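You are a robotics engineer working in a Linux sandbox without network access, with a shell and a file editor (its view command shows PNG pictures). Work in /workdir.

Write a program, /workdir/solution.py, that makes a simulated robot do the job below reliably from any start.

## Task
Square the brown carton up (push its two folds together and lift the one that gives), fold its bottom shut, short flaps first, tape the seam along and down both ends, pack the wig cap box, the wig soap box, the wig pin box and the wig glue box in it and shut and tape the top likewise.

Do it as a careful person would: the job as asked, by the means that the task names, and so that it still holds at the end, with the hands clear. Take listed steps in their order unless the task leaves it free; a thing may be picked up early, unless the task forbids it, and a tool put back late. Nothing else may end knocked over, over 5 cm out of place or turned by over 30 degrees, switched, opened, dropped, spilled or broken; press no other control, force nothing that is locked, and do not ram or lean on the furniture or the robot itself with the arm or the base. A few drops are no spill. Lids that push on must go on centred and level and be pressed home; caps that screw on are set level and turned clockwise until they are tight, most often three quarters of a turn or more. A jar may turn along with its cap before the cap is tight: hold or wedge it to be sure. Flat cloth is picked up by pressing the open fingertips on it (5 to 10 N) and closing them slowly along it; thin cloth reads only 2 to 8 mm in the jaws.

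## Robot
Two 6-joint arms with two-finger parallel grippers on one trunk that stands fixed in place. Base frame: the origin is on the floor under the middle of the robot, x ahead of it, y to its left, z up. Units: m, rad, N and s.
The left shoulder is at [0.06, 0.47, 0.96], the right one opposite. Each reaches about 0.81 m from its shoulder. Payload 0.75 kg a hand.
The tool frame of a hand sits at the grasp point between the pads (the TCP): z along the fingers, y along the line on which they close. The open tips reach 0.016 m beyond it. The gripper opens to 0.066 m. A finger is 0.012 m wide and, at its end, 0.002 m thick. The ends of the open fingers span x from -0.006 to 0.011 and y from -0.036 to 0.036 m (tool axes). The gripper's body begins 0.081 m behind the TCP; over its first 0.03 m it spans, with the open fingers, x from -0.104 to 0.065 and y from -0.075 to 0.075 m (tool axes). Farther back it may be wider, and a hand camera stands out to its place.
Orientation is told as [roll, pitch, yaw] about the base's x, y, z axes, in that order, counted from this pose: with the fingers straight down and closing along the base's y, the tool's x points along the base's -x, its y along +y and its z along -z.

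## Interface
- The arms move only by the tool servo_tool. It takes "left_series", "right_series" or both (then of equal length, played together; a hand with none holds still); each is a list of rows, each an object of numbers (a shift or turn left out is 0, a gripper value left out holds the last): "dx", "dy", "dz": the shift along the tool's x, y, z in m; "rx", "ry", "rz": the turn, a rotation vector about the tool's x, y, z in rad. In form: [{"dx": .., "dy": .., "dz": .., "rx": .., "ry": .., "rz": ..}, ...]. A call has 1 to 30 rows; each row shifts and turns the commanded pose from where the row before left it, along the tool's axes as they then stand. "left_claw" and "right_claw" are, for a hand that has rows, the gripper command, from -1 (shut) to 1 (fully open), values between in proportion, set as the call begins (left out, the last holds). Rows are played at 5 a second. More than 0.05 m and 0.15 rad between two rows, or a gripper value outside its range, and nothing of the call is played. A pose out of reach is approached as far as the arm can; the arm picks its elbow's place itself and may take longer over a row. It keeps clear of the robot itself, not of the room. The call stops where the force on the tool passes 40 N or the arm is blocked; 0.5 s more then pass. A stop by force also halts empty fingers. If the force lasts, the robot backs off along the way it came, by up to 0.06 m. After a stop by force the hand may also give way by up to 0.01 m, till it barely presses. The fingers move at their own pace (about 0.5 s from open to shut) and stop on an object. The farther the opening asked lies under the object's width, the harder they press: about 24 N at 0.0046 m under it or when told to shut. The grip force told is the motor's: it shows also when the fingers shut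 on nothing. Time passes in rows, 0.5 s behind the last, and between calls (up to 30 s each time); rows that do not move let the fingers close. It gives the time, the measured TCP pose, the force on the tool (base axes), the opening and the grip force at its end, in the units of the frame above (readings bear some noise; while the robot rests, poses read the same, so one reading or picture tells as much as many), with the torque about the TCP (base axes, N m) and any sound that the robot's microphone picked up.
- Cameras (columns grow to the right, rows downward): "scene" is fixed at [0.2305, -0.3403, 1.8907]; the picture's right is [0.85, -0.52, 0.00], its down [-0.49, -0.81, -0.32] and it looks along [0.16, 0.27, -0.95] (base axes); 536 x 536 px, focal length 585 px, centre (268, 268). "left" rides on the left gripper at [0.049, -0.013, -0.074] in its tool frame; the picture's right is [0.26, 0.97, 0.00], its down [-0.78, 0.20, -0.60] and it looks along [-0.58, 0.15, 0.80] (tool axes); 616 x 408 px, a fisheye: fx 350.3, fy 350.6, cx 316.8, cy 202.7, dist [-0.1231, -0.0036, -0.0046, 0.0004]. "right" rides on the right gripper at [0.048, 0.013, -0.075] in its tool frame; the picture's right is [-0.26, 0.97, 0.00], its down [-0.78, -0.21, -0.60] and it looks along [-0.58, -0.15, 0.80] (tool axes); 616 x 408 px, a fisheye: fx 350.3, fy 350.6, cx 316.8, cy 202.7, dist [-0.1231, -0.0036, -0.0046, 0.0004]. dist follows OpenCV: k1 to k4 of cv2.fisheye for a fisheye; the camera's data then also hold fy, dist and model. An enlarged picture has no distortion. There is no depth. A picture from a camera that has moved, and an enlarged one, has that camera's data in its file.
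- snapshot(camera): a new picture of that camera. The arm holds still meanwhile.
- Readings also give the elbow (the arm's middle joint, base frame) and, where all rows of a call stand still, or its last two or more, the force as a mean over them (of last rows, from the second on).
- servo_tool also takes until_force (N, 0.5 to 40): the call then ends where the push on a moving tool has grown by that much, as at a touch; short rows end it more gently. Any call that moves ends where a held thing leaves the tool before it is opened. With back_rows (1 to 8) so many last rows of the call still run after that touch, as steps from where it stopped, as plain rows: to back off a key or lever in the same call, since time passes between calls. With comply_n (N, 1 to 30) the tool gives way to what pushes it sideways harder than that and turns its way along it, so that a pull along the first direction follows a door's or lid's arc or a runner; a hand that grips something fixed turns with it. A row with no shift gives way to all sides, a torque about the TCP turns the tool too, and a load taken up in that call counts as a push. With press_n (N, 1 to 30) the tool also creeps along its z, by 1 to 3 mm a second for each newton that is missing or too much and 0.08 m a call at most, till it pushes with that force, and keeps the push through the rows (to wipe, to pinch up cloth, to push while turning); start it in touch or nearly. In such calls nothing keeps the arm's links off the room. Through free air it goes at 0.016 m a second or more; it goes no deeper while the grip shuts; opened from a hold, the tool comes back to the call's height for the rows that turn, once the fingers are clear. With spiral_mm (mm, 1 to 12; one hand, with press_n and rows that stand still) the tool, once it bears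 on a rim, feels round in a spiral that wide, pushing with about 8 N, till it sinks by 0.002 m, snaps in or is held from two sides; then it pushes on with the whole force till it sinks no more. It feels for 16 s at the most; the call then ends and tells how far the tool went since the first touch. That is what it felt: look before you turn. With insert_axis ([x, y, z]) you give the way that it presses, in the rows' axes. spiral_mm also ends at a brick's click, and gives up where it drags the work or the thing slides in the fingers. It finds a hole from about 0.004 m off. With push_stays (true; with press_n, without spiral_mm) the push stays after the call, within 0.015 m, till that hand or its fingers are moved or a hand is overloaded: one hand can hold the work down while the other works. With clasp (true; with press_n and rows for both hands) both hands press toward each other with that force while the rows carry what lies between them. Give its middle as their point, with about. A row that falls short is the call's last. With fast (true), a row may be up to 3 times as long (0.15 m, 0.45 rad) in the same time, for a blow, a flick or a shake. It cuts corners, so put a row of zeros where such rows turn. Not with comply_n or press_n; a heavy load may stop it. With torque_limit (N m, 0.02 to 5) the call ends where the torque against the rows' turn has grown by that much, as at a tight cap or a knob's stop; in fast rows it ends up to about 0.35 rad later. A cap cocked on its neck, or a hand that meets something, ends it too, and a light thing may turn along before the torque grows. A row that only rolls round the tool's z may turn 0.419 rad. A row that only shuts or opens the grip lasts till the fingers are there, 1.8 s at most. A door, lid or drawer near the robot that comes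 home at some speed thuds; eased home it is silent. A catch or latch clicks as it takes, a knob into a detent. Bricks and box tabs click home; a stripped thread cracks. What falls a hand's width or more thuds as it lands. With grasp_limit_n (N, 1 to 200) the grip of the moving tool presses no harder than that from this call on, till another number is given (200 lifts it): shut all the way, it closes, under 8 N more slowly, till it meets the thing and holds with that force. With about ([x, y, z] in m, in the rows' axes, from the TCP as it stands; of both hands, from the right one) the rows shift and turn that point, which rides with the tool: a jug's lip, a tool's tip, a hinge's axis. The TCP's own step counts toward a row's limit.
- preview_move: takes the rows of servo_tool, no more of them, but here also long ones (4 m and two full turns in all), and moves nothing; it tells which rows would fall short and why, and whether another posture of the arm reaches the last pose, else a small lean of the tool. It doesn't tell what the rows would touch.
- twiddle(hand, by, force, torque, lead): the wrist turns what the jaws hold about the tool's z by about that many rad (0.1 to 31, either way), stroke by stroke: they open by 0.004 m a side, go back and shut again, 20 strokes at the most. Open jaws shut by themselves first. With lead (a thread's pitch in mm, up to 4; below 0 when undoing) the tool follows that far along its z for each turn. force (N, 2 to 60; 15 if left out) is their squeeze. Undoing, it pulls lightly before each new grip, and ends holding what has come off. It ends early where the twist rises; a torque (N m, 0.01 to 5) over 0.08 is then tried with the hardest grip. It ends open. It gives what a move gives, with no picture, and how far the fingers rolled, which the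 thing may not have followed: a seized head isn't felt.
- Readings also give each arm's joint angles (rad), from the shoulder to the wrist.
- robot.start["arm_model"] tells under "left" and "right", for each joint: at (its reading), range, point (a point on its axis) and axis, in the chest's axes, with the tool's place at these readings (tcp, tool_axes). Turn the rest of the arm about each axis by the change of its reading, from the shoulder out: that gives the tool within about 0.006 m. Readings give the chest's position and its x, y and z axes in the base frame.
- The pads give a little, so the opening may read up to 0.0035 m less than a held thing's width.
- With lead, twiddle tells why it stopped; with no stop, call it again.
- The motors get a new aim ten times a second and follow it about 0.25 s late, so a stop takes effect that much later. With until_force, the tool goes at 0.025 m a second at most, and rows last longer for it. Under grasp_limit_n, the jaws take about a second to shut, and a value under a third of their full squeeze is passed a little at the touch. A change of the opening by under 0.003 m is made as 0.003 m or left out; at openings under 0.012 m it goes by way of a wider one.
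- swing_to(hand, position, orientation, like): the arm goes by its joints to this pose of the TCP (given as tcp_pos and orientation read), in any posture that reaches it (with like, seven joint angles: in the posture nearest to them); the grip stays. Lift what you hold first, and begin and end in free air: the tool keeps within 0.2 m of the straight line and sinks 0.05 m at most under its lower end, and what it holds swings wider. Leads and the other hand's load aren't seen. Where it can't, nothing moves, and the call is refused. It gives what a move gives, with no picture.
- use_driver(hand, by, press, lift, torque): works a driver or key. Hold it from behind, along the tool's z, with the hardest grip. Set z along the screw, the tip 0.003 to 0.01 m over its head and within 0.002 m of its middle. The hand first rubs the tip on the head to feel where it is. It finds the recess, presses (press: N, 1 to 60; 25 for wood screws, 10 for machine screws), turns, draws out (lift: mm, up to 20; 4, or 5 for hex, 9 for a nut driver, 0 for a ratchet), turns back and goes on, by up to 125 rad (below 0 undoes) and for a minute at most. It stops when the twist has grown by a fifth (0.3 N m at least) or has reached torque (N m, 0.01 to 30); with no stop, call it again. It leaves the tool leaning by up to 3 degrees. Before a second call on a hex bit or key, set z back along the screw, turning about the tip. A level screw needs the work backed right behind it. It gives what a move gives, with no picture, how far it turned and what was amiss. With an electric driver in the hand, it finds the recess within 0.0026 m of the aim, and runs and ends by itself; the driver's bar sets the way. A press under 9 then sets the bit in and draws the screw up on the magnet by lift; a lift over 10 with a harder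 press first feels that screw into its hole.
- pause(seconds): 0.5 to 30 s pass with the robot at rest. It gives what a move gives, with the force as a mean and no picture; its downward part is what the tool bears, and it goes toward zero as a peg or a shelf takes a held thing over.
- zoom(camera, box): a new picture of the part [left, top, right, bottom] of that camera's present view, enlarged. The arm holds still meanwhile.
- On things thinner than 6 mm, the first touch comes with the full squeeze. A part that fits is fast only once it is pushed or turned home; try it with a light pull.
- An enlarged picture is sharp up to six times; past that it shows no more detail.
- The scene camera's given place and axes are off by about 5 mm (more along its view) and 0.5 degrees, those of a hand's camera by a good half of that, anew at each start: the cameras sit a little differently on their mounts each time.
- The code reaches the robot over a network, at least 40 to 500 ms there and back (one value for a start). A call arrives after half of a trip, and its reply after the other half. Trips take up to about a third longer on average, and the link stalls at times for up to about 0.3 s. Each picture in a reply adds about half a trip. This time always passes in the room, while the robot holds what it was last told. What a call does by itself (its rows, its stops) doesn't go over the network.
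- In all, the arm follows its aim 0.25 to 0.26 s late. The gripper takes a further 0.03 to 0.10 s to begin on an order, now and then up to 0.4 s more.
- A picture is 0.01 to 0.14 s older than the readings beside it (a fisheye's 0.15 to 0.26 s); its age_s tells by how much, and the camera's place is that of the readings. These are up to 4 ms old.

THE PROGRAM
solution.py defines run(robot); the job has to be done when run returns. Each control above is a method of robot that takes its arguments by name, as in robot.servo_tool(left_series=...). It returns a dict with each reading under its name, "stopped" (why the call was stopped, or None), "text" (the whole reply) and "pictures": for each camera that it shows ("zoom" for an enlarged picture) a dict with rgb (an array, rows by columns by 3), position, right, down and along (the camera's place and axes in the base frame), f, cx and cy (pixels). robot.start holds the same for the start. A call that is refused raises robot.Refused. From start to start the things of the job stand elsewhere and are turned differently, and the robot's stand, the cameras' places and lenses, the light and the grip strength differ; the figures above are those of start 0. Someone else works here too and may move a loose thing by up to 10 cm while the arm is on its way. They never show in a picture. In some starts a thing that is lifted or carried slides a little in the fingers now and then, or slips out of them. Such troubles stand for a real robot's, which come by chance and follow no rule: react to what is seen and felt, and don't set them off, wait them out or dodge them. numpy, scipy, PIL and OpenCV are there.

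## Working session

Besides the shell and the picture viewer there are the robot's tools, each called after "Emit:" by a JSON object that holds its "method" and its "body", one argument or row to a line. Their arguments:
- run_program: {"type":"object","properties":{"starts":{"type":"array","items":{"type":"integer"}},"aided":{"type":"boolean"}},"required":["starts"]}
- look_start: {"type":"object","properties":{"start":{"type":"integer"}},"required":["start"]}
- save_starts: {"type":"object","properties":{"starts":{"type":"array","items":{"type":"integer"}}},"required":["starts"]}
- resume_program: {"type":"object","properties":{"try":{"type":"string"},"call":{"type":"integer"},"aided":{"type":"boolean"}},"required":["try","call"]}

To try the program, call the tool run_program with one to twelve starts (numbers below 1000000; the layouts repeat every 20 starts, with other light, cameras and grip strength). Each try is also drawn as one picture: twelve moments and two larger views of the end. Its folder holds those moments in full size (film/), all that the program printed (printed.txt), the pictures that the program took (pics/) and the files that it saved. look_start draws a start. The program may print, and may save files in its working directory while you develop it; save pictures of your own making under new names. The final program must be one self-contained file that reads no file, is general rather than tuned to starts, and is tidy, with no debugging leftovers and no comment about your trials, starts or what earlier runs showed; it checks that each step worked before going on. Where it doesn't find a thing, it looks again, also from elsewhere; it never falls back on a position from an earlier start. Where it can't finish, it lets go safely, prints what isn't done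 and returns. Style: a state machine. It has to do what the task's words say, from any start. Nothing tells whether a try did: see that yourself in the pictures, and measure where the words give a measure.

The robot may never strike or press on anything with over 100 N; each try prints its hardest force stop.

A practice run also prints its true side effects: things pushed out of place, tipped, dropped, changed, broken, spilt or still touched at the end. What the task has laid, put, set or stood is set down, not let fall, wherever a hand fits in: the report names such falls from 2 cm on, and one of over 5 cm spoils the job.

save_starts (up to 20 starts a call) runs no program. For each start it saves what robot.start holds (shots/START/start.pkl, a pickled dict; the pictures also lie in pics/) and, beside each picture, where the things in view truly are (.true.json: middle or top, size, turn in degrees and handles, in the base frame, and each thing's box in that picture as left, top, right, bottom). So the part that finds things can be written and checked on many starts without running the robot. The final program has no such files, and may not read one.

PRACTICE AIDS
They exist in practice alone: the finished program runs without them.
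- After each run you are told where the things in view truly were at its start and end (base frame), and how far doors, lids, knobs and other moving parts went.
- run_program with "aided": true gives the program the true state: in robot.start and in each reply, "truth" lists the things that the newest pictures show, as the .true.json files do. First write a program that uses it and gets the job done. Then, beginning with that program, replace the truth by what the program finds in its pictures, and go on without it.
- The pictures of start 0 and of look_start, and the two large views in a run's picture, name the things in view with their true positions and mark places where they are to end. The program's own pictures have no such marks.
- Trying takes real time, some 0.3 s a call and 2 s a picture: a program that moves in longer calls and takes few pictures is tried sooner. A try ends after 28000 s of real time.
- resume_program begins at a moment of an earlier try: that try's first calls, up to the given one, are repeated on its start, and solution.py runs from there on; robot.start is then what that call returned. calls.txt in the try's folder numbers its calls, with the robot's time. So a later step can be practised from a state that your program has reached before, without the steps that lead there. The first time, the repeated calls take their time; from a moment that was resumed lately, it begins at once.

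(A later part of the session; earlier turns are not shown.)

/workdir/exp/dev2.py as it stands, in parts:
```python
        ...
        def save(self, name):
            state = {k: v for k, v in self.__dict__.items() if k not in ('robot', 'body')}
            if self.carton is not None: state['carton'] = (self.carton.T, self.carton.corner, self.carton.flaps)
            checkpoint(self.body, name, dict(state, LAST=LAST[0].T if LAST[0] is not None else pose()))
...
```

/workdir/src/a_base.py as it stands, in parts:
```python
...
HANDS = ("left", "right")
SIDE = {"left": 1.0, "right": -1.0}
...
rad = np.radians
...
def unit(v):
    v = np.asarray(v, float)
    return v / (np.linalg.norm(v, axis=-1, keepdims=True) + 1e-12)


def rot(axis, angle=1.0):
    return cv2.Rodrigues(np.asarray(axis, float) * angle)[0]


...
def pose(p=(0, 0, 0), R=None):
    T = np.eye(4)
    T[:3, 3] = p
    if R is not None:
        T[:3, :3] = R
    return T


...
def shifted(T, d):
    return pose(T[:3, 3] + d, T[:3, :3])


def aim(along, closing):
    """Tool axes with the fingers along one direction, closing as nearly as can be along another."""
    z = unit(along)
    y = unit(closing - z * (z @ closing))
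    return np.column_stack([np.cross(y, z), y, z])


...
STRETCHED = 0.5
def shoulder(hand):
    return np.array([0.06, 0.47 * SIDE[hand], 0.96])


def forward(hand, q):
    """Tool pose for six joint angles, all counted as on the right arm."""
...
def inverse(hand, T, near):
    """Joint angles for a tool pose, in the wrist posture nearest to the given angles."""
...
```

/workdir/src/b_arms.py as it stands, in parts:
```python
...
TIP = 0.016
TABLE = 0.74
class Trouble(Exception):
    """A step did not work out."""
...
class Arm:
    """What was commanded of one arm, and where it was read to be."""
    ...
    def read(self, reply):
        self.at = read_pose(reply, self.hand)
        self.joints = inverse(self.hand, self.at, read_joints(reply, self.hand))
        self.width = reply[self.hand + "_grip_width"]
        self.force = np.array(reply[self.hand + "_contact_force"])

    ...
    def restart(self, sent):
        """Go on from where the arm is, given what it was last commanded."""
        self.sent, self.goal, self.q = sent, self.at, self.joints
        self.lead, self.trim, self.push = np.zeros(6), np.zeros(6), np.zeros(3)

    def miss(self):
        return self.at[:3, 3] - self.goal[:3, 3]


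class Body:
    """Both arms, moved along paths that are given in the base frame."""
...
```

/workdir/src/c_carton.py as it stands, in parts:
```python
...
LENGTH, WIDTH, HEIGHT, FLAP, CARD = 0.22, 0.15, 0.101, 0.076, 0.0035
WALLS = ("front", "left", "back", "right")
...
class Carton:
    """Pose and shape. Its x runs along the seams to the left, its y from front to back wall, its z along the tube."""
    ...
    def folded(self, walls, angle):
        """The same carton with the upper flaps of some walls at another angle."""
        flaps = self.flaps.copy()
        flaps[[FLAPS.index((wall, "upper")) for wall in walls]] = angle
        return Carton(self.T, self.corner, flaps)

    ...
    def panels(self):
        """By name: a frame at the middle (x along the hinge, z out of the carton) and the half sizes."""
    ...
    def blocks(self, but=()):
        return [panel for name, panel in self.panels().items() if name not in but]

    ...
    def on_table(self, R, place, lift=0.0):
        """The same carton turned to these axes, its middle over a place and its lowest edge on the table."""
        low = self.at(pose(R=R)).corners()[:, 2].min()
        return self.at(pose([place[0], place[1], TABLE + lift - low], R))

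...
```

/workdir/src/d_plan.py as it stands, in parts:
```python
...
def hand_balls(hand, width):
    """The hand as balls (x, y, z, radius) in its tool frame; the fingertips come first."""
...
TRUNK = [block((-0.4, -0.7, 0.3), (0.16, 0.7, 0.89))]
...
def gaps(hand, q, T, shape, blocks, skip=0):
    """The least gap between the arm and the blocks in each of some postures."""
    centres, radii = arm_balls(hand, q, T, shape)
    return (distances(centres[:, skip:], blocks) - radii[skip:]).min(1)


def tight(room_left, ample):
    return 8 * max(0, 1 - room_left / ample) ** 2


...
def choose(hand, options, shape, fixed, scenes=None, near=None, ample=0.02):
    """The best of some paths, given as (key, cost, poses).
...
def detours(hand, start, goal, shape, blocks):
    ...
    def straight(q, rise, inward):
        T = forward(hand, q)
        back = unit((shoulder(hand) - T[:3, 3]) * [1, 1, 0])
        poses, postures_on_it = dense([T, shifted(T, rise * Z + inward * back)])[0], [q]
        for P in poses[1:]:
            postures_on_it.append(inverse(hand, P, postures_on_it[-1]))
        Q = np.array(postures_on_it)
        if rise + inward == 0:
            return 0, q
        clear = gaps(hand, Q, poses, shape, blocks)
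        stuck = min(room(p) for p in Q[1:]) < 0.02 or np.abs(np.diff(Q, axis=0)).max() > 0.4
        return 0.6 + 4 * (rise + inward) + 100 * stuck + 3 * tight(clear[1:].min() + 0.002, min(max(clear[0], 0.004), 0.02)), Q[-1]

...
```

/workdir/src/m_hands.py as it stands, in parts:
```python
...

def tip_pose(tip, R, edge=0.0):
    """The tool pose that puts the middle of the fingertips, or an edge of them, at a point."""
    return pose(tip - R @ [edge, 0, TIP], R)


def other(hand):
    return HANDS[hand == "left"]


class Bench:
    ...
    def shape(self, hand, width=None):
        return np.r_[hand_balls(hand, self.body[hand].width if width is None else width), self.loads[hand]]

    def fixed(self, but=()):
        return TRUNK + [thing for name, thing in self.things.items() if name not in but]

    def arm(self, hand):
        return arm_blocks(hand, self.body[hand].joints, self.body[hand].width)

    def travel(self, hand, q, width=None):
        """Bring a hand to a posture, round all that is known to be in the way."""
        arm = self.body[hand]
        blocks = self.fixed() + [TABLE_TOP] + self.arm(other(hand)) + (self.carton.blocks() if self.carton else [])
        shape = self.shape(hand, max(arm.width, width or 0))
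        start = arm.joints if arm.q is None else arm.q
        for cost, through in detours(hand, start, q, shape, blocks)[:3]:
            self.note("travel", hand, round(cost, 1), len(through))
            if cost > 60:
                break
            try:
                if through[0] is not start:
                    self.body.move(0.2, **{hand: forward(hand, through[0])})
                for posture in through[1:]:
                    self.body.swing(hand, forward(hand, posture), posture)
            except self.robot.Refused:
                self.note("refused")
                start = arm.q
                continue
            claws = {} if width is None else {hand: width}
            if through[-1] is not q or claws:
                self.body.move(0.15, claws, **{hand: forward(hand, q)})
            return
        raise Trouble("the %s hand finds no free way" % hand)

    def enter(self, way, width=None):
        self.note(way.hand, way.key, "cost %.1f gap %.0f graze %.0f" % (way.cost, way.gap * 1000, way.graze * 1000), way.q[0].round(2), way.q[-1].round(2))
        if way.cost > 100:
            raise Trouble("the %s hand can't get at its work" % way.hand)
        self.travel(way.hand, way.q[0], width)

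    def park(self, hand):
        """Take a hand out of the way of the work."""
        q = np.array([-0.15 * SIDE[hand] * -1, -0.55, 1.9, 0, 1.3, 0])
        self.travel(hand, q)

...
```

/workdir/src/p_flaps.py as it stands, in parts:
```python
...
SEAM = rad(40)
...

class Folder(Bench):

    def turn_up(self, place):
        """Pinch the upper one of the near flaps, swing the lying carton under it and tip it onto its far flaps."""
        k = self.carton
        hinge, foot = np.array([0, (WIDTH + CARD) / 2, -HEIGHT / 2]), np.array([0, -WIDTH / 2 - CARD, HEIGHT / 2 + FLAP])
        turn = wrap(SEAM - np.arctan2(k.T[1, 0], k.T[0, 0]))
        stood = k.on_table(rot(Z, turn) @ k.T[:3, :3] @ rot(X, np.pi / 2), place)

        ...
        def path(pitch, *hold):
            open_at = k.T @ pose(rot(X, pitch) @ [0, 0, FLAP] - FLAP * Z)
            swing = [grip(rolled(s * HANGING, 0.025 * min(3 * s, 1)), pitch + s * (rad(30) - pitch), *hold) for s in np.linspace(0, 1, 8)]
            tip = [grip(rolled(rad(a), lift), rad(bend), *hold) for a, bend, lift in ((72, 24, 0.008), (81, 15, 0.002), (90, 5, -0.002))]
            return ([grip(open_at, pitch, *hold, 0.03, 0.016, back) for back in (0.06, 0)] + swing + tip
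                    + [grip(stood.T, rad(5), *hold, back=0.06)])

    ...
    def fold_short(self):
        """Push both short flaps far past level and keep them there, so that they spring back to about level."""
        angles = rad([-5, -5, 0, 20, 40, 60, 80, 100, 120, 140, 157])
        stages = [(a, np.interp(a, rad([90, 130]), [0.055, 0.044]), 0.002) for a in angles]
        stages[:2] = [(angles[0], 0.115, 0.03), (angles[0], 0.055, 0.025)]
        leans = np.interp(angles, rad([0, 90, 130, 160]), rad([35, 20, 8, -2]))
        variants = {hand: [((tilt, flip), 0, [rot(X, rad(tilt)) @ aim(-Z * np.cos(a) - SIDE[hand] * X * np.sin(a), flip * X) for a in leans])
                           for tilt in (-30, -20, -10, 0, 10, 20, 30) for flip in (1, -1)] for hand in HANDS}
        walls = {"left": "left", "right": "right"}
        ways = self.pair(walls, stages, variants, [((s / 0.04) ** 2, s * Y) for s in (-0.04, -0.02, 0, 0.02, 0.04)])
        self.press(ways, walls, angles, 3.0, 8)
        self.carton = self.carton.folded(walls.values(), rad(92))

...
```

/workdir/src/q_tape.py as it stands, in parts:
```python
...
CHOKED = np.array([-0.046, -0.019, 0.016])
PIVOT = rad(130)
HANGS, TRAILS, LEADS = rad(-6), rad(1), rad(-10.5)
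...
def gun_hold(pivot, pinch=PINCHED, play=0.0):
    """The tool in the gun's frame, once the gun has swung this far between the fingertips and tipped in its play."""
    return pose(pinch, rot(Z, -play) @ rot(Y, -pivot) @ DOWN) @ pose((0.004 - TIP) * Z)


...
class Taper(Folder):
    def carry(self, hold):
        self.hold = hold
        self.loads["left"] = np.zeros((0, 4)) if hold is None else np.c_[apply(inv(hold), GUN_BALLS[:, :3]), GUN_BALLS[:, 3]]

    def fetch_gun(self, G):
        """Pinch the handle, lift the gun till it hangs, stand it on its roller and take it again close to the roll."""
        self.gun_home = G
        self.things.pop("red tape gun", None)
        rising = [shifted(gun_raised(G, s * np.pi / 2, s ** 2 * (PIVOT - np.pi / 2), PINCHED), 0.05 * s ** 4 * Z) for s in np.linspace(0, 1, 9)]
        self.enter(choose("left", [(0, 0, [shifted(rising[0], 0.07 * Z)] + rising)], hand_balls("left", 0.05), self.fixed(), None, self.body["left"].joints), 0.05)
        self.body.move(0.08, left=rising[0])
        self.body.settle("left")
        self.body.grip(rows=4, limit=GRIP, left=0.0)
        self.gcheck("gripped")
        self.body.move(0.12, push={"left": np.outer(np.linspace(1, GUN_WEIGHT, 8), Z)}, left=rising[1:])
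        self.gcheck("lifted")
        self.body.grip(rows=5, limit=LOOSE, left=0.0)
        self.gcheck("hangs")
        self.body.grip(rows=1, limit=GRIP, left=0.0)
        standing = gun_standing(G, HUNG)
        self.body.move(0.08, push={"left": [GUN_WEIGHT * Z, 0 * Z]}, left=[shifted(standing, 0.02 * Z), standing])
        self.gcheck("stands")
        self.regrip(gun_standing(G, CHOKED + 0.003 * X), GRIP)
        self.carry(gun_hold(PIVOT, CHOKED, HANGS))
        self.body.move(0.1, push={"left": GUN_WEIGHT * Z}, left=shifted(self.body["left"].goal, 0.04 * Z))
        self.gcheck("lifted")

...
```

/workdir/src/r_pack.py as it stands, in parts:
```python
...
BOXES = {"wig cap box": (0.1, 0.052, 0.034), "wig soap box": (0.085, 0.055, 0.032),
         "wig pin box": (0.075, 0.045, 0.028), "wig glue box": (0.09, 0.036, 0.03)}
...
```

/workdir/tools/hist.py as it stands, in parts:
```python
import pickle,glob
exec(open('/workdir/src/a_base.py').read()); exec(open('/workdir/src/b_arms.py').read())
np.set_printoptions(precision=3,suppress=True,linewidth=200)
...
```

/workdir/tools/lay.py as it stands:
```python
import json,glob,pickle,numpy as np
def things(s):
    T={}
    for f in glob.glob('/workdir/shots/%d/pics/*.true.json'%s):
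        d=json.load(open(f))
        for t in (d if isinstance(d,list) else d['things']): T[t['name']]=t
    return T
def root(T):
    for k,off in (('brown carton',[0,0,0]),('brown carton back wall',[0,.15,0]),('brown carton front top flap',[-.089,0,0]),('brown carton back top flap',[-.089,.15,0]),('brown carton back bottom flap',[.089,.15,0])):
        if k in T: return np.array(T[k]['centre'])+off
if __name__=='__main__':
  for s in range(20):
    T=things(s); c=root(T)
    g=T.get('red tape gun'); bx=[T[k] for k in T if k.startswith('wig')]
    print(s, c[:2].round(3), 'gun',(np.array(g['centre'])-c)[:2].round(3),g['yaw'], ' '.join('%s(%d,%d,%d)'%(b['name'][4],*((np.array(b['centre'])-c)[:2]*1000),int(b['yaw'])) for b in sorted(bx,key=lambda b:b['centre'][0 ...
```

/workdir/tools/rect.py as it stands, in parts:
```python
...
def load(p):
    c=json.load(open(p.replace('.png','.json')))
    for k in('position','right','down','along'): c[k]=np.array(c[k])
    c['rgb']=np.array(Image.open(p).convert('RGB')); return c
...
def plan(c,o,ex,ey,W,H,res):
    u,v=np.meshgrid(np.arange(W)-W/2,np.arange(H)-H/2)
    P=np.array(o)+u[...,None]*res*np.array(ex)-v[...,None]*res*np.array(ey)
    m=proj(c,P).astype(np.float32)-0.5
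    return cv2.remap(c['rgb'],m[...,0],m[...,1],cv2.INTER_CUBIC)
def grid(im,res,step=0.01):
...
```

```bash
cd /workdir && cat > tools/layouts.py <<'E'
import sys,pickle; sys.path.insert(0,'/workdir/tools')
from lay import *
LEAF={0:([0.696,0.29],[0.77,-0.124]),1:([0.532,0.306],[0.6,-0.108]),2:([0.74,0.188],[0.696,-0.23]),3:([0.782,0.452],[0.718,0.036]),4:([0.726,0.364],[0.65,-0.048]),
5:([0.712,0.33],[0.698,-0.09]),6:([0.604,0.454],[0.584,0.036]),7:([0.686,0.294],[0.764,-0.126]),8:([0.658,0.356],[0.712,-0.058]),9:([0.636,0.308],[0.658,-0.112]),10:([0.58,0.33],[0.58,-0.09]),
11:([0.71,0.342],[0.764,-0.072]),12:([0.64,0.29],[0.622,-0.124]),13:([0.58,0.358],[0.548,-0.06]),14:([0.764,0.296],[0.714,-0.122]),15:([0.79,0.244],[0.708,-0.168]),16:([0.616,0.35],[0.658,-0.076]),
17:([0.632,0.35],[0.572,-0.068]),18:([0.736,0.248],[0.712,-0.172]),19:([0.588,0.292],[0.628,-0.124])}
out={}
for s in range(20):
    T=things(s); c=root(T)
    if s in(10,13): c=np.array([.35,.165,.742])
    L={k:(v['centre'],v['yaw'],v['size']) for k,v in T.items() if k.startswith('wig') or 'tray' in k or 'gun' in k}
    bx=[v for k,v in L.items() if k.startswith('wig')]
    if 'order tray' not in L: L['order tray']=(np.r_[np.mean([b[0] for b in bx],0)[:2],.745].tolist(),np.mean([b[1] for b in bx]),[.15,.32,.01])
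    if 'red tape gun' not in L: L['red tape gun']=([c[0]+.006,c[1]+(0.235 if s%2 else 0.27),.773],-4.0,[.307,.125,.058])
    g=L['red tape gun']
    L={k:v for k,v in L.items() if 'packing' not in k}
    L['gun tray']=([g[0][0]+.004,g[0][1],.745],g[1]-90,[.15,.34,.01])
    p=pickle.load(open('/workdir/shots/%d/start.pkl'%s,'rb'))
    out[s]=dict(c=c,things=L,leaf=LEAF[s],start={k:v for k,v in p.items() if k not in('pictures','truth')})
    print(s,L['red tape gun'])
pickle.dump(out,open('/workdir/tools/layouts.pkl','wb'))
E
python3 tools/layouts.py | head -4; python3 -c "
import pickle; p=pickle.load(open('/workdir/shots/3/start.pkl','rb')); print(p.keys())
for s in range(20):
    p=pickle.load(open('/workdir/shots/%d/start.pkl'%s,'rb')); print(s,p['chest position'],p['left_tcp_pos'],p['right_tcp_pos'], p['arm_model']['left']['joints'][0] if 'joints' in p['arm_model']['left'] else '')
" | cut -c1-250
```

```text
0 ([0.501, 0.411, 0.773], 3.0, [0.307, 0.125, 0.058])
1 ([np.float64(0.356), np.float64(0.4), 0.773], -4.0, [0.307, 0.125, 0.058])
2 ([0.505, 0.308, 0.773], -1.0, [0.307, 0.125, 0.058])
3 ([np.float64(0.506), np.float64(0.5), 0.773], -4.0, [0.307, 0.125, 0.058])
dict_keys(['stopped', 'text', 'time', 'left_tcp_pos', 'left_orientation', 'left_contact_force', 'left_wrist_torque', 'left_grip_width', 'left_grip_force', 'left_joint angles', 'left_elbow', 'right_tcp_pos', 'right_orientation', 'right_contact_force',
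0 [0.0001, 0.0001, 0.9599] [0.3362, 0.1108, 1.0234] [0.3264, -0.7172, 1.0213] 
1 [-0.0001, 0.0001, 0.9601] [0.2743, 0.0936, 1.0561] [0.3737, -0.1857, 0.978] 
2 [-0.0, 0.0001, 0.9602] [0.3484, 0.0635, 1.0142] [0.3652, -0.2044, 1.0159] 
3 [-0.0, -0.0, 0.9599] [0.3421, 0.2878, 1.0738] [0.3462, -0.0722, 1.0218] 
4 [0.0001, 0.0, 0.96] [0.3681, 0.2522, 1.0347] [0.3379, -0.1066, 1.0286] 
5 [0.0, -0.0001, 0.9599] [0.3115, 0.1692, 1.077] [0.3771, -0.1801, 1.0112] 
6 [-0.0, -0.0001, 0.9602] [0.3896, 0.3972, 0.9927] [0.3516, -0.0375, 1.0146] 
7 [0.0001, 0.0, 0.9601] [0.3268, 0.1376, 1.0468] [0.3751, -0.1845, 1.0116] 
8 [0.0001, 0.0002, 0.9599] [0.439, 0.306, 0.9791] [0.2843, -0.056, 1.0568] 
9 [-0.0, -0.0002, 0.96] [0.3213, 0.1496, 1.0426] [0.3312, -0.1255, 1.0483] 
10 [0.0001, 0.0002, 0.9598] [0.3469, 0.2347, 1.0276] [0.2817, -0.0703, 1.025] 
11 [0.0001, 0.0001, 0.9601] [0.3615, 0.2103, 1.001] [0.3492, -0.6878, 0.9955] 
12 [0.0001, -0.0002, 0.9598] [0.335, 0.1156, 1.0392] [0.2675, -0.1116, 1.0668] 
13 [0.0002, -0.0001, 0.9598] [0.3276, 0.1343, 0.9916] [0.3191, -0.1534, 1.0593] 
14 [-0.0001, -0.0, 0.9602] [0.2628, 0.1237, 1.0719] [0.3308, -0.126, 1.0483] 
15 [-0.0, 0.0001, 0.9601] [0.3383, 0.1038, 1.0163] [0.3637, -0.2067, 0.9833] 
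16 [-0.0, 0.0, 0.9601] [0.3389, 0.2451, 1.0457] [0.3329, -0.1195, 1.0049] 
17 [0.0001, -0.0, 0.9599] [0.2719, 0.1022, 1.0678] [0.2727, -0.0987, 1.0783] 
18 [-0.0, 0.0, 0.9599] [0.3223, 0.147, 1.043] [0.3314, -0.1247, 1.0437] 
19 [0.0, -0.0, 0.96] [0.324, 0.1444, 1.0] [0.3187, -0.1536, 1.0369] 
```

```bash
cd /workdir && cat > src/n_square.py <<'E'


# ---------------------------------------------------------------- squaring the carton up

LYING = np.column_stack([Y, Z, X])
OPENING = np.array([(0, 0, 18), (11, 0, 18), (20, 0, 13), (30, 0, 10), (45, 2, 7), (60, 4, 6), (75, 6, 5), (90, 9, 4),
                    (101, 11, 4), (112, 22, 4), (122, 32, 4), (129, 39, 4), (131, 41, 5)], float)
EASING = ((120, 32), (108, 20), (96, 8), (88, 0))
SLIDE = 0.09


class Squarer(Bench):

    def drag_flat(self, shift):
        """Press the flat carton down with open fingertips and slide it along the table."""
        k = self.carton
        top = np.r_[k.T[:2, 3], TABLE + 2 * CARD]
        ways = []
        for hand in HANDS:
            options = []
            for aside in (0.0, 0.03, 0.06):
                for lean in (0, 6, 12):
                    R = rot(np.cross(unit(top - shoulder(hand)), Z), rad(lean)) @ aim(-Z, Y)
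                    at = tip_pose(top + SIDE[hand] * aside * Y, R)
                    options.append((0, (lean / 8) ** 2, [shifted(at, d) for d in (0.04 * Z, 0.008 * Z, 0 * Z, shift, shift + 0.04 * Z)]))
            ways.append(choose(hand, options, hand_balls(hand, 0.06), self.fixed(), None, self.body[hand].joints))
        way = min(ways, key=lambda way: way.cost)
        hand = way.hand
        self.park(other(hand))
        self.enter(way, 0.06)
        self.body.move(0.06, push={hand: [0 * Z, -7 * Z]}, **{hand: way.path[1:3]})
        self.body.move(0.03, **{hand: way.path[3]})
        self.body.move(0.08, push={hand: 0 * Z}, **{hand: way.path[4]})
        self.carton = k.at(shifted(k.T, shift))

    def square(self):
        """Push the two folds together, lift the right one, bend the carton well past square and let it spring back."""
        k = self.carton
        across = unit(k.T[:3, 0] * [1, 1, 0])
        foot = np.r_[k.panels()["front"][0][:2, 3], TABLE] - across * LENGTH / 2
        begun = np.degrees(k.corner) if k.corner > rad(12) else 0
        stages = np.array([(begun, 0, np.interp(begun, *OPENING.T[[0, 2]]))] + [s for s in OPENING if s[0] > begun + 5])
        slide = SLIDE if not begun else 0
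        found = {hand: np.zeros(3) for hand in HANDS}

        def fold(hand, corner, tilt, lean, off=0.0, up=0.0):
            if hand == "left":
                reach = LENGTH * np.array([np.cos(rad(tilt)), np.sin(rad(tilt))])
                steep, lean = np.interp(corner, (25, 90), (71, 42)), lean - np.interp(corner, (25, 90), (0, 10))
            else:
                reach = WIDTH * np.array([-np.cos(rad(corner - tilt)), np.sin(rad(corner - tilt))]) + [0, np.interp(corner, (0, 11), (0.0035, -0.0015))]
                steep = np.interp(corner, (25, 90, 160), (60, 52, 35))
            tip = foot + found[hand] + (reach[0] + SIDE[hand] * off - np.interp(corner, (20, 85), (0, slide))) * across + (reach[1] + up) * Z
            fingers = -SIDE[hand] * across * np.cos(rad(steep)) - Z * np.sin(rad(steep))
            return tip_pose(tip, rot(across, -rad(lean)) @ aim(fingers, SIDE[hand] * np.cross(across, Z)), -0.005)

        ways = {}
        for hand, leans in (("left", (15, 25, 35)), ("right", (0, 10, 20, 30))):
            options = [(lean, ((lean - leans[0]) / 20) ** 2, [fold(hand, begun, 0, lean, 0.018, 0.04)] + [fold(hand, *s[:2], lean) for s in stages])
                       for lean in leans]
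            ways[hand] = choose(hand, options, hand_balls(hand, 0), self.fixed(but=TRAYS), None, self.body[hand].joints)
        for way in ways.values():
            self.enter(way, 0.0)

        def both(corner, tilt, off=0.0, up=0.0):
            return {hand: fold(hand, corner, tilt, way.key, off, up) for hand, way in ways.items()}

        def run(speed, states, forces):
            poses = [both(*state) for state in states]
            lines = [unit(p["left"][:3, 3] - p["right"][:3, 3] + TIP * (p["left"][:3, 2] - p["right"][:3, 2])) for p in poses]
            push = {hand: [-SIDE[hand] * force * line - 5 * Z * (hand == "left" and state[0] < 25) for state, force, line in zip(states, forces, lines)]
                    for hand in HANDS}
            self.body.move(speed, push=push, rows=3, **{hand: [p[hand] for p in poses] for hand in HANDS})

        self.body.move(0.1, **both(begun, 0, 0.016, 0.012))
        for hand in HANDS[:1 if begun else 2]:
            table = self.body.touch(hand, -Z, 0.03, 0.008)
            if table is None:
                raise Trouble("the %s hand doesn't feel the table" % hand)
            found[hand] = (table[2, 3] - fold(hand, begun, 0, ways[hand].key, up=-0.0035 * (hand == "right"))[2, 3]) * Z
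        self.body.move(0.03, **both(begun, 0, 0.013))
        self.body.move(0.03, **both(begun, 0, -0.008 if not begun else 0))
        if not begun:
            for hand in HANDS:
                found[hand] += (self.body[hand].miss() @ across - SIDE[hand] * 0.008) * across
                self.body[hand].yield_to(both(0, 0)[hand])
        self.note("found", {hand: (1000 * off).round(1) for hand, off in found.items()})
        slow = stages[stages[:, 0] < 25]
        for speed, part in ((0.03, slow[:1]), (0.02, slow[1:]), (0.045, stages[len(slow):])):
            if len(part):
                run(speed, part[:, :2], part[:, 2])
                self.check("opening")
        self.robot.pause(seconds=17)
        self.check("held")
        run(0.06, EASING, [1] * len(EASING))
        self.body.move(0.08, push={hand: 0 * Z for hand in HANDS}, **{hand: [both(88, 0, *step)[hand] for step in ((0.03, 0.008), (0.05, 0.06))] for hand in HANDS})
        opened = Carton(k.T)
        self.carton = opened.on_table(aim(np.cross(across, Z), Z), foot + (LENGTH / 2 - slide) * across)
E
python3 - <<'E'
import re
p='/workdir/src/b_arms.py'; s=open(p).read()
s=s.replace('''    def miss(self):
''','''    def yield_to(self, T):
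        """Take the pose at which the arm has been stopped for its goal."""
        self.goal, self.q, self.lead = T, inverse(self.hand, T, self.q), np.zeros(6)

    def miss(self):
''')
open(p,'w').write(s)
p='/workdir/src/m_hands.py'; s=open(p).read()
s=s.replace('''def tip_pose(''','''TRAYS = ("order tray", "gun tray")


def tip_pose(''',1)
s=s.replace("if cost > 60:","if cost > 30:")
open(p,'w').write(s)
p='/workdir/src/p_flaps.py'; s=open(p).read()
s=s.replace("class Folder(Bench)","class Folder(Squarer)")
open(p,'w').write(s)
p='/workdir/src/d_plan.py'; s=open(p).read()
s=s.replace("3 * tight(clear[1:].min() + 0.002, min(max(clear[0], 0.004), 0.02)), Q[-1]","3 * tight(clear[1:].min() + 0.002 - min(clear[0], 0), min(max(clear[0], 0.004), 0.02)), Q[-1]")
open(p,'w').write(s)
E
cat > tools/dry.py <<'E'
# offline dry run of the motion plan: dry.py LAYOUT... ; V=1 for all notes
import sys,glob,pickle,time,os
exec(''.join(open(f).read() for f in sorted(glob.glob('/workdir/src/[a-dm-r]_*.py'))))
np.set_printoptions(precision=3,suppress=True,linewidth=200)
LAY=pickle.load(open('/workdir/tools/layouts.pkl','rb')); V=int(os.environ.get('V',0))
class Rob:
    class Refused(Exception): pass
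    t=0
    def pause(s,seconds): s.t+=seconds+.3
class DryBody(Body):
    def swing(self,hand,T,like=None):
        a=self[hand]; q=inverse(hand,T,a.joints if like is None else like)
        self.robot.t+=1+np.abs(q-a.joints).max()/0.9
        self.J.seen(hand,np.linspace(a.joints,q,12),'swing')
        a.at,a.joints=T,q; a.restart(T)
    def move(self,speed=0.12,claws=None,push=None,rows=1,**paths):
        self.tr={h:[] for h in HANDS}
        Body.move(self,speed,claws,push,rows,**paths)
    def play(self,commands,claws,**o):
        n=len(next(iter(commands.values()))); self.robot.t+=0.2*n+0.8*(1+(n-1)//30)
        for h in commands:
            a=self[h]; a.at,a.joints=a.goal,a.q
            if h in claws: a.width=claws[h]
            if TR[h]: self.J.seen(h,np.array(TR[h]),'move'); TR[h].clear()
    def settle(self,*a,**k): self.robot.t+=1.2
    def touch(self,hand,way,most,first=0,**k):
        self.robot.t+=4; return shifted(self[hand].goal,way*0.012)
TR={h:[] for h in HANDS}
_cf=Arm.command_for
def cf(self,T):
    r=_cf(self,T); TR[self.hand].append(self.q); return r
Arm.command_for=cf
def leaflet(a,b):
    a,b=np.r_[a,TABLE],np.r_[b,TABLE]; u=unit(a-b); n=np.cross(u,Z); up=n*0.5+Z*0.866
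    return pose((a+b)/2+0.1485*up,np.column_stack([u,up,np.cross(u,up)])),np.array([.21,.1485,.004])
class Dry(Packer):
    def __init__(s,n):
        L=LAY[n]; r=Rob(); r.start=L['start']; s.robot=r; s.body=DryBody(r); s.body.J=s; s.L=L
        s.things={k:(pose(c,rot(Z,rad(y))),np.array(z)/2) for k,(c,y,z) in L['things'].items()}
        s.things['leaflet']=leaflet(*L['leaf']); s.loads={h:np.zeros((0,4)) for h in HANDS}
        s.carton=Carton(pose(L['c']+[0,-.075,.0035],LYING),rad(1.5)); s.lines=[]; s.low={}
        for h in HANDS: s.body.swing(h,s.body[h].at)
        for h in HANDS: TR[h].clear()
    def seen(s,h,Q,how):
        T=np.array([forward(h,q) for q in Q]); sh=s.shape(h)
        for name,b in list(s.things.items())+[('trunk',TRUNK[0])]:
            if name in TRAYS: continue
            g=gaps(h,Q,T,sh,[b]).min(); s.low[h[0]+':'+name]=min(s.low.get(h[0]+':'+name,1),g)
        g=gaps(h,Q[-1:],T[-1:],sh,s.arm(other(h))).min(); s.low['arms']=min(s.low.get('arms',1),g)
        s.low[h[0]+':elbow']=min(s.low.get(h[0]+':elbow',1),(Q[:,2].min()-STRETCHED)/10)
    def note(s,*w):
        if V: print('     ',*w)
        if w[0]=='travel': s.lines.append(('t'+w[1][0],w[2]))
        elif w[0] in HANDS: s.lines.append((w[0][0].upper(),float(w[2].split()[1])))
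    def check(s,*a): pass
    gcheck=bcheck=aim_roller=save=check
    def step(s,name,*a):
        s.lines=[]; s.low={}; t0=time.process_time(); r0=s.robot.t; err=''
        try: getattr(s,name)(*a)
        except Trouble as e: err='FAIL '+str(e)
        bad=['%s %.0f'%x for x in s.lines if x[1]>(12 if x[0][0]!='t' else 9)]+['%s %.0f'%(k,v*1000) for k,v in s.low.items() if v<0.012]
        if V or bad or err: print('  %-13s %3.0fs cpu %.1f'%(name+(a[0][3:7] if name=='pack' else ''),s.robot.t-r0,time.process_time()-t0),'; '.join(bad),err)
        if err: raise Trouble(err)
exec(open('/workdir/tools/seq.py').read())
if __name__=='__main__':
    for n in map(int,sys.argv[1:] or range(20)):
        j=Dry(n); print('layout',n,j.L['c'][:2]); t0=time.process_time()
        try: sequence(j)
        except Trouble: pass
        print('  total %.0f s, cpu %.0f'%(j.robot.t,time.process_time()-t0))
E
cat > tools/seq.py <<'E'
def sequence(j):
    c=j.L['c']
    tape=np.array([0.40 if c[0]<.36 else 0.42 if c[0]<.48 else .43, np.clip(0.15,c[1]-0.13,c[1]+0.03)])
    pk=np.array([0.38 if c[0]<.48 else .40, max(j.things['order tray'][0][1,3]+0.175,0.02)])
    if j.things['order tray'][0][1,3]-c[1]>-0.365: j.step('drag_flat',0.02*Y)
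    j.step('square')
    j.step('turn_up',tape)
    def shut():
        j.step('fold_short'); j.step('fold_long')
        G=j.things['red tape gun'][0]
        j.step('fetch_gun',G); j.step('lay_tape'); j.carton=j.carton.folded(('front','back'),np.pi/2); j.step('return_gun')
    shut()
    j.step('turn_over',tape)
    j.step('shift_carton',pk,rad(0))
    j.step('spread_flaps'); j.park('left')
    for name in BOXES: j.step('pack',name)
    j.step('shift_carton',tape,SEAM)
    shut()
E
V=1 python3 tools/dry.py 9 2>&1 | cut -c1-200 | grep -v "^      travel"
```

```text
layout 9 [0.4   0.165]
      left 15 cost 24.0 gap -13 graze inf [-0.34  0.3   2.28  2.3  -0.31 -1.09] [-0.49  0.31  2.    1.91 -0.73 -1.09]
      right 0 cost 5.2 gap 5 graze inf [ 0.62  0.56  1.81  0.8   0.6  -1.58] [ 0.67  0.47  1.71  1.11  0.7  -1.7 ]
      found {'left': array([ 0., -8.,  0.]), 'right': array([0. , 8. , 3.5])}
  square         57s cpu 0.5 L 24; l:red tape gun -13; r:wig soap box 9 
      right (np.float64(0.6632251157578453), np.float64(-0.7853981633974483), 1, -0.04) cost 158.4 gap 14 graze inf [ 1.28  0.24  2.2   0.75 -0.51  1.56] [ 1.02  0.38  1.37  2.86 -0.63  0.52]
  turn_up         6s cpu 0.6 R 158 FAIL the right hand can't get at its work
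  total 65 s, cpu 1
```

```bash
cd /workdir && grep -n "turn_up" exp/*.py | head; cut -c1-200 runs/045*/log.txt | head -12; cat > /tmp/scan.py <<'E'
import sys; sys.argv=sys.argv[:1]
exec(open('/workdir/tools/dry.py').read().split("if __name__")[0])
for n in (9,1,3,2):
  print('layout',n)
  for y in (0.18,0.15,0.12,0.09):
    row=[]
    for x in (.37,.40,.43):
        j=Dry(n); j.square(); j.lines=[]
        try: j.turn_up(np.array([x,y]))
        except Trouble as e: pass
        row.append([l for l in j.lines if l[0][0]!='t'][0])
    print(y,row)
E
python3 /tmp/scan.py
```

```text
exp/c1.py:3:    j.true_carton(); j.turn_up(np.array([0.385, 0.11])); j.true_carton('legs'); j.shot(); j.save('legs')
[38 t74]  L 400,237,852 m 1,0,1 F 8,-5,-8 w0 R 400,-108,938 m 0,1,-2 F 15,11,-4 w0
     carton 398,77,819 ex az86 el0 ez 100,-7,0 corner 92.3 bottom 0,0,0,0 top 0,0,0,0 (err 1 n9)
    travel left 1.5 2
    right (np.float64(0.6632251157578453), np.float64(-0.7853981633974483), -1, -0.04) cost 10.2 gap 7 graze inf [ 1.34  0.27  2.14 -2.16  0.56  1.41] [ 1.04  0.21  1.63 -0.35  0.56  0.6 ]
    travel right 1.5 2
    pinched 0.0032
[45 t91] hanging L 340,512,1134 m -1,1,4 F 4,1,-2 w0 R 330,95,1052 m -1,1,-3 F 8,30,5 w2
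     carton 316,176,920 ex az43 el-1 ez 13,-17,-98 corner 90.0 bottom 1,0,-10,0 top 1,0,0,0 (err 1 n10)
[46 t94] down L 340,512,1134 m -1,1,4 F 4,1,-1 w0 R 397,16,983 m -1,2,7 F 9,19,5 w2
     carton 373,112,867 ex az43 el-0 ez 0,0,-100 corner 89.7 bottom 1,0,-2,0 top 1,0,2,0 (err 1 n10)
[49 t97] legs L 340,512,1135 m -1,1,5 F 3,0,0 w0 R 368,-16,1020 m 0,0,-1 F 11,17,0 w30
     carton 373,112,866 ex az43 el-0 ez 0,0,-100 corner 89.7 bottom 1,0,-6,0 top 1,0,2,0 (err 1 n10)
layout 9
0.18 [('L', 7.1), ('L', 10.9), ('L', 25.9)]
0.15 [('R', 11.9), ('R', 128.2), ('R', 161.1)]
0.12 [('R', 8.4), ('R', 9.2), ('R', 10.4)]
0.09 [('R', 7.4), ('R', 7.7), ('R', 8.1)]
layout 1
0.18 [('L', 21.8), ('L', 35.5), ('L', 42.1)]
0.15 [('R', 39.6), ('R', 153.1), ('R', 187.9)]
0.12 [('R', 36.2), ('R', 36.7), ('R', 37.9)]
0.09 [('R', 35.4), ('R', 35.6), ('R', 35.8)]
layout 3
0.18 [('L', 3.9), ('L', 5.6), ('L', 23.8)]
0.15 [('L', 22.8), ('L', 144.1), ('L', 169.4)]
0.12 [('R', 159.7), ('R', 164.4), ('R', 170.9)]
0.09 [('R', 110.9), ('R', 125.2), ('R', 155.0)]
layout 2
0.18 [('L', 6.6), ('L', 132.7), ('L', 161.8)]
0.15 [('R', 7.2), ('R', 12.0), ('R', 139.5)]
0.12 [('R', 4.6), ('R', 5.9), ('R', 7.9)]
0.09 [('R', 4.2), ('R', 5.1), ('R', 6.3)]
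```

```bash
cd /workdir && python3 - <<'E'
p='/workdir/src/m_hands.py'; s=open(p).read()
s=s.replace('''        return TRUNK + [thing for name, thing in self.things.items() if name not in but]
''','''        """The trunk and the known things, as blocks."""
        return TRUNK + [part for name, thing in self.things.items() if name not in but for part in parts(name, *thing)]
''')
s=s.replace('''TRAYS = ("order tray", "gun tray")
''','''TRAYS = ("order tray", "gun tray")
GUN = "red tape gun"
GUN_PARTS = (((37, 9, 0), 0, (54, 23, 29)), ((37, 9, 0), 45, (54, 23, 29)), ((37, 9, 0), 90, (54, 23, 29)), ((37, 9, 0), 135, (54, 23, 29)),
             ((-80, -17.5, 0), 0, (74, 11, 17)), ((115, -40, 0), 0, (39, 23, 29)))


def parts(name, T, half):
    if name != GUN:
        return [(T, half)]
    return [(T @ pose(np.array(at) / 1000, rot(Z, rad(turn))), np.array(size) / 1000) for at, turn, size in GUN_PARTS]
''')
open(p,'w').write(s)
p='/workdir/src/q_tape.py'; s=open(p).read()
s=s.replace('"red tape gun"','GUN')
open(p,'w').write(s)
p='/workdir/tools/dry.py'; s=open(p).read()
s=s.replace("gaps(h,Q,T,sh,[b])","gaps(h,Q,T,sh,parts(name,*b))")
open(p,'w').write(s)
E
cat > /tmp/scan2.py <<'E'
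import sys; mode=sys.argv[1]; sys.argv=sys.argv[:1]
exec(open('/workdir/tools/dry.py').read().split("if __name__")[0])
def cost(j,name,*a):
    j.lines=[]; j.low={}
    try: getattr(j,name)(*a)
    except Trouble as e: return '  X'
    c=max([l[1] for l in j.lines if l[0][0]!='t'])
    return '%3d'%c
Dry.travel=lambda s,h,q,width=None: (s.body.swing(h,forward(h,q),q), setattr(s.body[h],'width',s.body[h].width if width is None else width))
Dry.seen=lambda *a: None
for az in (15,25,35,45):
  print(mode,'az',az,' short long tape over')
  for y in (.24,.21,.18,.15,.12,.09,.06):
    row=[]
    for x in (.37,.40,.43,.46):
        j=Dry(9); j.things={}
        k=Carton(pose(),flaps=[0]*8 if mode=='legs' else [np.pi/2]*4+[0]*4).on_table(rot(Z,rad(az)),[x,y]); j.carton=k
        r=cost(j,'fold_short'); j.carton=k.folded(('left','right'),rad(92))
        r+=cost(j,'fold_long'); j.carton=k.folded(WALLS,rad(90)); j.carry(gun_hold(PIVOT,CHOKED,HANGS))
        r+=cost(j,'lay_tape'); j.carry(None)
        if mode=='legs': r+=cost(j,'turn_over',np.array([x,y]))
        row.append(r)
    print('%.2f'%y,' |'.join(row),flush=True)
E
(python3 /tmp/scan2.py legs > /tmp/legs.txt 2>&1 &  python3 /tmp/scan2.py up > /tmp/up.txt 2>&1; wait); cat /tmp/legs.txt /tmp/up.txt
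```

```text
legs az 15  short long tape over
0.24   X  X  X  3 |  X  X  X  4 |  X  X  X  X |  X  X  X  X
0.21   X  2  X  1 |  X  5  X  3 |  X  X  X  4 |  X  7  X  6
0.18   X  0  X  2 |  X  1  X  1 |  X  2  X  2 |  X  5  X  3
0.15   X  0  X  2 |  X  1  X  1 |  X  0  X  1 |  X  1  X  2
0.12   X  0  X  2 |  X  0  X  1 |  X  0  X  1 |  X  0  X  1
0.09   X  0  X  1 |  X  0  X  1 |  X  0  X  1 |  X  0  X  1
0.06   X  0  X  1 |  X  0  X  1 |  X  0  X  1 |  X  0  X  1
legs az 25  short long tape over
0.24   X  4  X  8 |  X  5  X  X |  X  8  X  X |  X  X  X  X
0.21  29  4  X  4 |  X  3  X  5 |  X  3  X  X |  X  4  X  X
0.18  47  0  X  4 |  X  1  X  3 |  X  3  X  4 |  X  2  X  X
0.15  23  1  1  4 | 50  0  X  3 |  X  1  X  3 |  X  2  X  5
0.12  23  0  0  4 | 27  0  X  2 |  X  0  X  2 |  X  1  X  3
0.09  23  0  1  4 |  X  0  3  1 |  X  0  X  1 |  X  1  X  2
0.06  24  0  2  4 |  X  0  X  1 |  X  0  X  1 |  X  0  X  2
legs az 35  short long tape over
0.24   X  2  X  X |  X  3  X  X |  X  7  X  X |  X  X  X  X
0.21   X  1  X  X |  X  1  X  X |  X  2  X  X |  X  4  X  X
0.18  26  1  1  X |  X  2  2  X |  X  1  4  X |  X  1  X  X
0.15  14  1  0  X | 25  1  0  5 |  X  1  1  X |  X  1  3  X
0.12  12  0  0  X | 22  1  0  5 | 47  1  1  4 |  X  1  X  X
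0.09  10  0  0 21 | 23  0  1  5 | 24  1  2  3 |  X  1  X  6
0.06  12  0  0 15 | 23  0  1  4 | 25  1  4  2 |  X  1  X  4
legs az 45  short long tape over
0.24   X  2  X  X |  X  5  X  X |  X  X  X  X |  X  X  X  X
0.21   X  1  2  X |  X  2  3  X |  X  5  X  X |  X  X  X  X
0.18   X  1  0  X |  X  1  1  X |  X  2  1  X |  X  6  3  X
0.15  25  1  0  X |  X  2  0  X |  X  1  0  X |  X  2  0  X
0.12   9  1  0  X | 17  1  0  X |  X  1  0  X |  X  1  0  X
0.09   5  1  X  X |  7  1  X 30 | 13  1  X  X |  X  1  X  X
0.06   4  1  X 93 |  9  1  X 30 | 23  1  X  X | 23  1  X  X
up az 15  short long tape over
0.24   X  8  X |  X  X  X |  X  X  X |  X  X  X
0.21  51  2  X |  X  4  X |  X  8  X |  X  X  X
0.18  45  2  X |  X  1  X |  X  2  X |  X  5  X
0.15  24  1  X |  X  1  X |  X  0  X |  X  1  X
0.12  25  0  X |  X  0  X |  X  0  X |  X  0  X
0.09  27  0  X |  X  0  X |  X  0  X |  X  0  X
0.06   X  0  X |  X  0  X |  X  0  X |  X  0  X
up az 25  short long tape over
0.24   X  8  X |  X 10  X |  X  8  X |  X  X  X
0.21  28  2  X |  X  5  X |  X  4  X |  X  5  X
0.18  25  0  X | 50  1  X |  X  3  X |  X  3  X
0.15  13  0  1 | 44  0  X |  X  1  X |  X  2  X
0.12  13  0  1 | 23  0  X | 28  0  X |  X  1  X
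0.09  23  0  1 | 24  0  0 |  X  0  X |  X  1  X
0.06  23  0  1 | 25  0  1 |  X  0  X |  X  0  X
up az 35  short long tape over
0.24   X  3  X |  X  4  X |  X  6  X |  X  X  X
0.21   X  4  3 |  X  3  5 |  X  3  X |  X  4  X
0.18  28  1  0 |  X  3  1 |  X  2  2 |  X  2  X
0.15  14  0  0 | 27  0  X |  X  2  0 |  X  3  1
0.12   8  0  0 | 11  0  0 | 23  0  0 |  X  2  0
0.09   5  0  0 | 12  0  0 | 23  1  0 | 25  1  1
0.06   8  1  0 | 15  0  0 | 23  0  1 | 27  0  2
up az 45  short long tape over
0.24   X  3  4 |  X  4  7 |  X  X  X |  X  X  X
0.21   X  2  1 |  X  2  1 |  X  3  3 |  X  8  5
0.18   X  2  0 |  X  1  0 |  X  1  1 |  X  3  1
0.15  18  2  0 | 30  1  0 |  X  1  0 |  X  1  1
0.12   8  1  0 | 11  1  0 | 29  1  0 |  X  1  0
0.09   4  1  2 |  6  1  1 | 10  1  1 | 24  2  2
0.06   3  1  X |  5  1  X | 10  1  X | 23  1  X
```

```bash
cd /workdir && python3 - <<'E'
p='/workdir/src/p_flaps.py'; s=open(p).read()
old=s[s.index("        leans = np.interp(angles, rad([0, 90, 130, 160])"):s.index('        walls = {"left": "left", "right": "right"}')]
new='''        variants = {hand: [((first, tilt, flip), ((35 - first) / 15) ** 2,
                            [rot(X, rad(tilt)) @ aim(-Z * np.cos(a) - SIDE[hand] * X * np.sin(a), flip * X)
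                             for a in np.interp(angles, rad([0, 90, 130, 160]), rad([first, 0.57 * first, 0.23 * first, -2]))])
                           for first in (35, 20) for tilt in (-36, -28, -20, -10, 0, 10, 20, 28, 36) for flip in (1, -1)] for hand in HANDS}
'''
s=s.replace(old,new)
s=s.replace("stages[:2] = [(angles[0], 0.115, 0.03), (angles[0], 0.055, 0.025)]","stages[:2] = [(angles[0], 0.1, 0.028), (angles[0], 0.055, 0.025)]")
open(p,'w').write(s)
E
cat > /tmp/scan2.py <<'E'
import sys; mode=sys.argv[1]; sys.argv=sys.argv[:1]
exec(open('/workdir/tools/dry.py').read().split("if __name__")[0])
def cost(j,name,*a):
    j.lines=[]; j.low={}
    try: getattr(j,name)(*a)
    except Trouble as e: return '  X'+(j.lines[-1][0] if j.lines and j.lines[-1][1]>100 else 'm').lower()
    c=max([l for l in j.lines if l[0][0]!='t'],key=lambda l:l[1])
    return '%3d'%c[1]+(c[0].lower() if c[1]>6 else ' ')
Dry.travel=lambda s,h,q,width=None: (s.body.swing(h,forward(h,q),q), setattr(s.body[h],'width',s.body[h].width if width is None else width))
Dry.seen=lambda *a: None
for az in (35,45,55,65,75):
  print(mode,'az',az,' short tape')
  for y in (.21,.18,.15,.12,.09,.06):
    row=[]
    for x in (.37,.40,.43):
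        j=Dry(9); j.things={}
        k=Carton(pose(),flaps=[0]*8 if mode=='legs' else [np.pi/2]*4+[0]*4).on_table(rot(Z,rad(az)),[x,y]); j.carton=k
        r=cost(j,'fold_short')
        j.carton=k.folded(WALLS,rad(90)); j.carry(gun_hold(PIVOT,CHOKED,HANGS))
        r+=cost(j,'lay_tape'); j.carry(None)
        row.append(r)
    print('%.2f'%y,' |'.join(row),flush=True)
E
(python3 /tmp/scan2.py legs > /tmp/legs.txt 2>&1 &  python3 /tmp/scan2.py up > /tmp/up.txt 2>&1; wait); paste /tmp/legs.txt /tmp/up.txt
```

```text
legs az 35  short tape	up az 35  short tape
0.21   Xr  Xr |  Xr  Xr |  Xr  Xr	0.21   Xr  3  |  Xr  4  |  Xr  Xr
0.18  23r  1  | 29r  2  |  Xr  3 	0.18  23r  1  | 27r  1  |  Xr  1 
0.15  13r  0  | 23r  0  | 27r  1 	0.15  13r  1  | 23r  Xm | 26r  0 
0.12   9r  0  | 12l  0  | 22r  1 	0.12   8r  0  | 10r  0  | 15r  1 
0.09   6r  0  |  9l  0  | 21l  2 	0.09   5   0  |  7r  0  | 10l  0 
0.06   8l  0  | 11l  0  | 21l  4 	0.06   4   0  |  8l  0  | 12l  0 
legs az 45  short tape	up az 45  short tape
0.21   Xr  2  |  Xr  3  |  Xr  Xr	0.21   Xr  1  |  Xr  1  |  Xr  3 
0.18   Xr  0  |  Xr  0  |  Xr  1 	0.18   Xr  1  |  Xr  0  |  Xr  1 
0.15  24r  0  |  Xr  0  |  Xr  0 	0.15  18r  0  | 29r  0  |  Xr  0 
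0.12   9r  0  | 17r  0  |  Xr  0 	0.12   8r  0  | 11r  0  | 28r  0 
0.09   5   Xm |  7r  Xm | 10r  Xm	0.09   4   2  |  6r  2  |  9r  1 
0.06   4   Xl |  6l  Xl |  9l  Xl	0.06   3   Xl |  4   Xl |  6l  Xl
legs az 55  short tape	up az 55  short tape
0.21   Xr  1  |  Xr  1  |  Xr  Xm	0.21   Xr  1  |  Xr  1  |  Xr  2 
0.18   Xr  0  |  Xr  0  |  Xr  1 	0.18   Xr  0  |  Xr  0  |  Xr  1 
0.15   Xr  Xm |  Xr  Xm |  Xr  Xm	0.15   Xr  2  |  Xr  2  |  Xr  2 
0.12   9r  Xl |  Xr  Xl |  Xr  Xl	0.12   7r  Xl | 12r  Xl |  Xr  Xl
0.09   4   Xl |  5   Xl | 21l  Xl	0.09   4   Xl |  5   Xl |  8r  Xl
0.06   3   Xl |  3   Xl |  4   Xl	0.06   3   Xl |  3   Xl |  4   Xl
legs az 65  short tape	up az 65  short tape
0.21   Xr  Xm |  Xr  Xm |  Xr  Xm	0.21   Xr  1  |  Xr  1  |  Xr  Xm
0.18   Xr  Xl |  Xr  Xl |  Xr  Xl	0.18   Xr  Xm |  Xr  Xl |  Xr  Xl
0.15   Xr  Xl |  Xr  Xl |  Xr  Xl	0.15   Xr  Xl |  Xr  Xl |  Xr  Xl
0.12   7r  Xl |  Xr  Xl |  Xr  Xl	0.12   6r  Xl | 10r  Xl |  Xr  Xl
0.09   3   Xl |  4   Xl |  7r  Xl	0.09   4   Xl |  5   Xl |  7r  Xl
0.06   3   Xl |  3   Xl |  3   Xl	0.06   4   Xl |  4   Xl |  4   Xl
legs az 75  short tape	up az 75  short tape
0.21   Xr  Xl |  Xr  Xl |  Xr  Xl	0.21   Xr  Xl |  Xr  Xl |  Xr  Xl
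0.18   Xr  Xl |  Xr  Xl |  Xr  Xl	0.18   Xr  Xl |  Xr  Xl |  Xr  Xl
0.15   Xr  Xl |  Xr  Xl |  Xr  Xl	0.15  25r  Xl |  Xr  Xl |  Xr  Xl
0.12   6r  Xl | 11r  Xl | 29r  Xl	0.12   6r  Xl |  9r  Xl | 29r  Xl
0.09   3   Xl |  4   Xl |  6r  Xl	0.09   4   Xl |  5   Xl |  6r  Xl
0.06   3   Xl |  3   Xl |  3   Xl	0.06   3   Xl |  4   Xl |  4   Xl
```

```bash
cd /workdir && cat > /tmp/a.py <<'E'
import sys; sys.path.insert(0,'/workdir/tools')
from rect import *
ims=[]
for s in (3,0,14,2):
    c=load('/workdir/shots/%d/pics/000_scene.png'%s)
    im=plan(c,[0.45,0.1,0.74],[0,-1,0],[1,0,0],600,450,0.0016)
    ims.append(grid(im,0.0016,0.02))
Image.fromarray(np.vstack([np.hstack(ims[:2]),np.hstack(ims[2:])])).save('/tmp/m.png')
E
python3 /tmp/a.py
```

```text
(no output)
```

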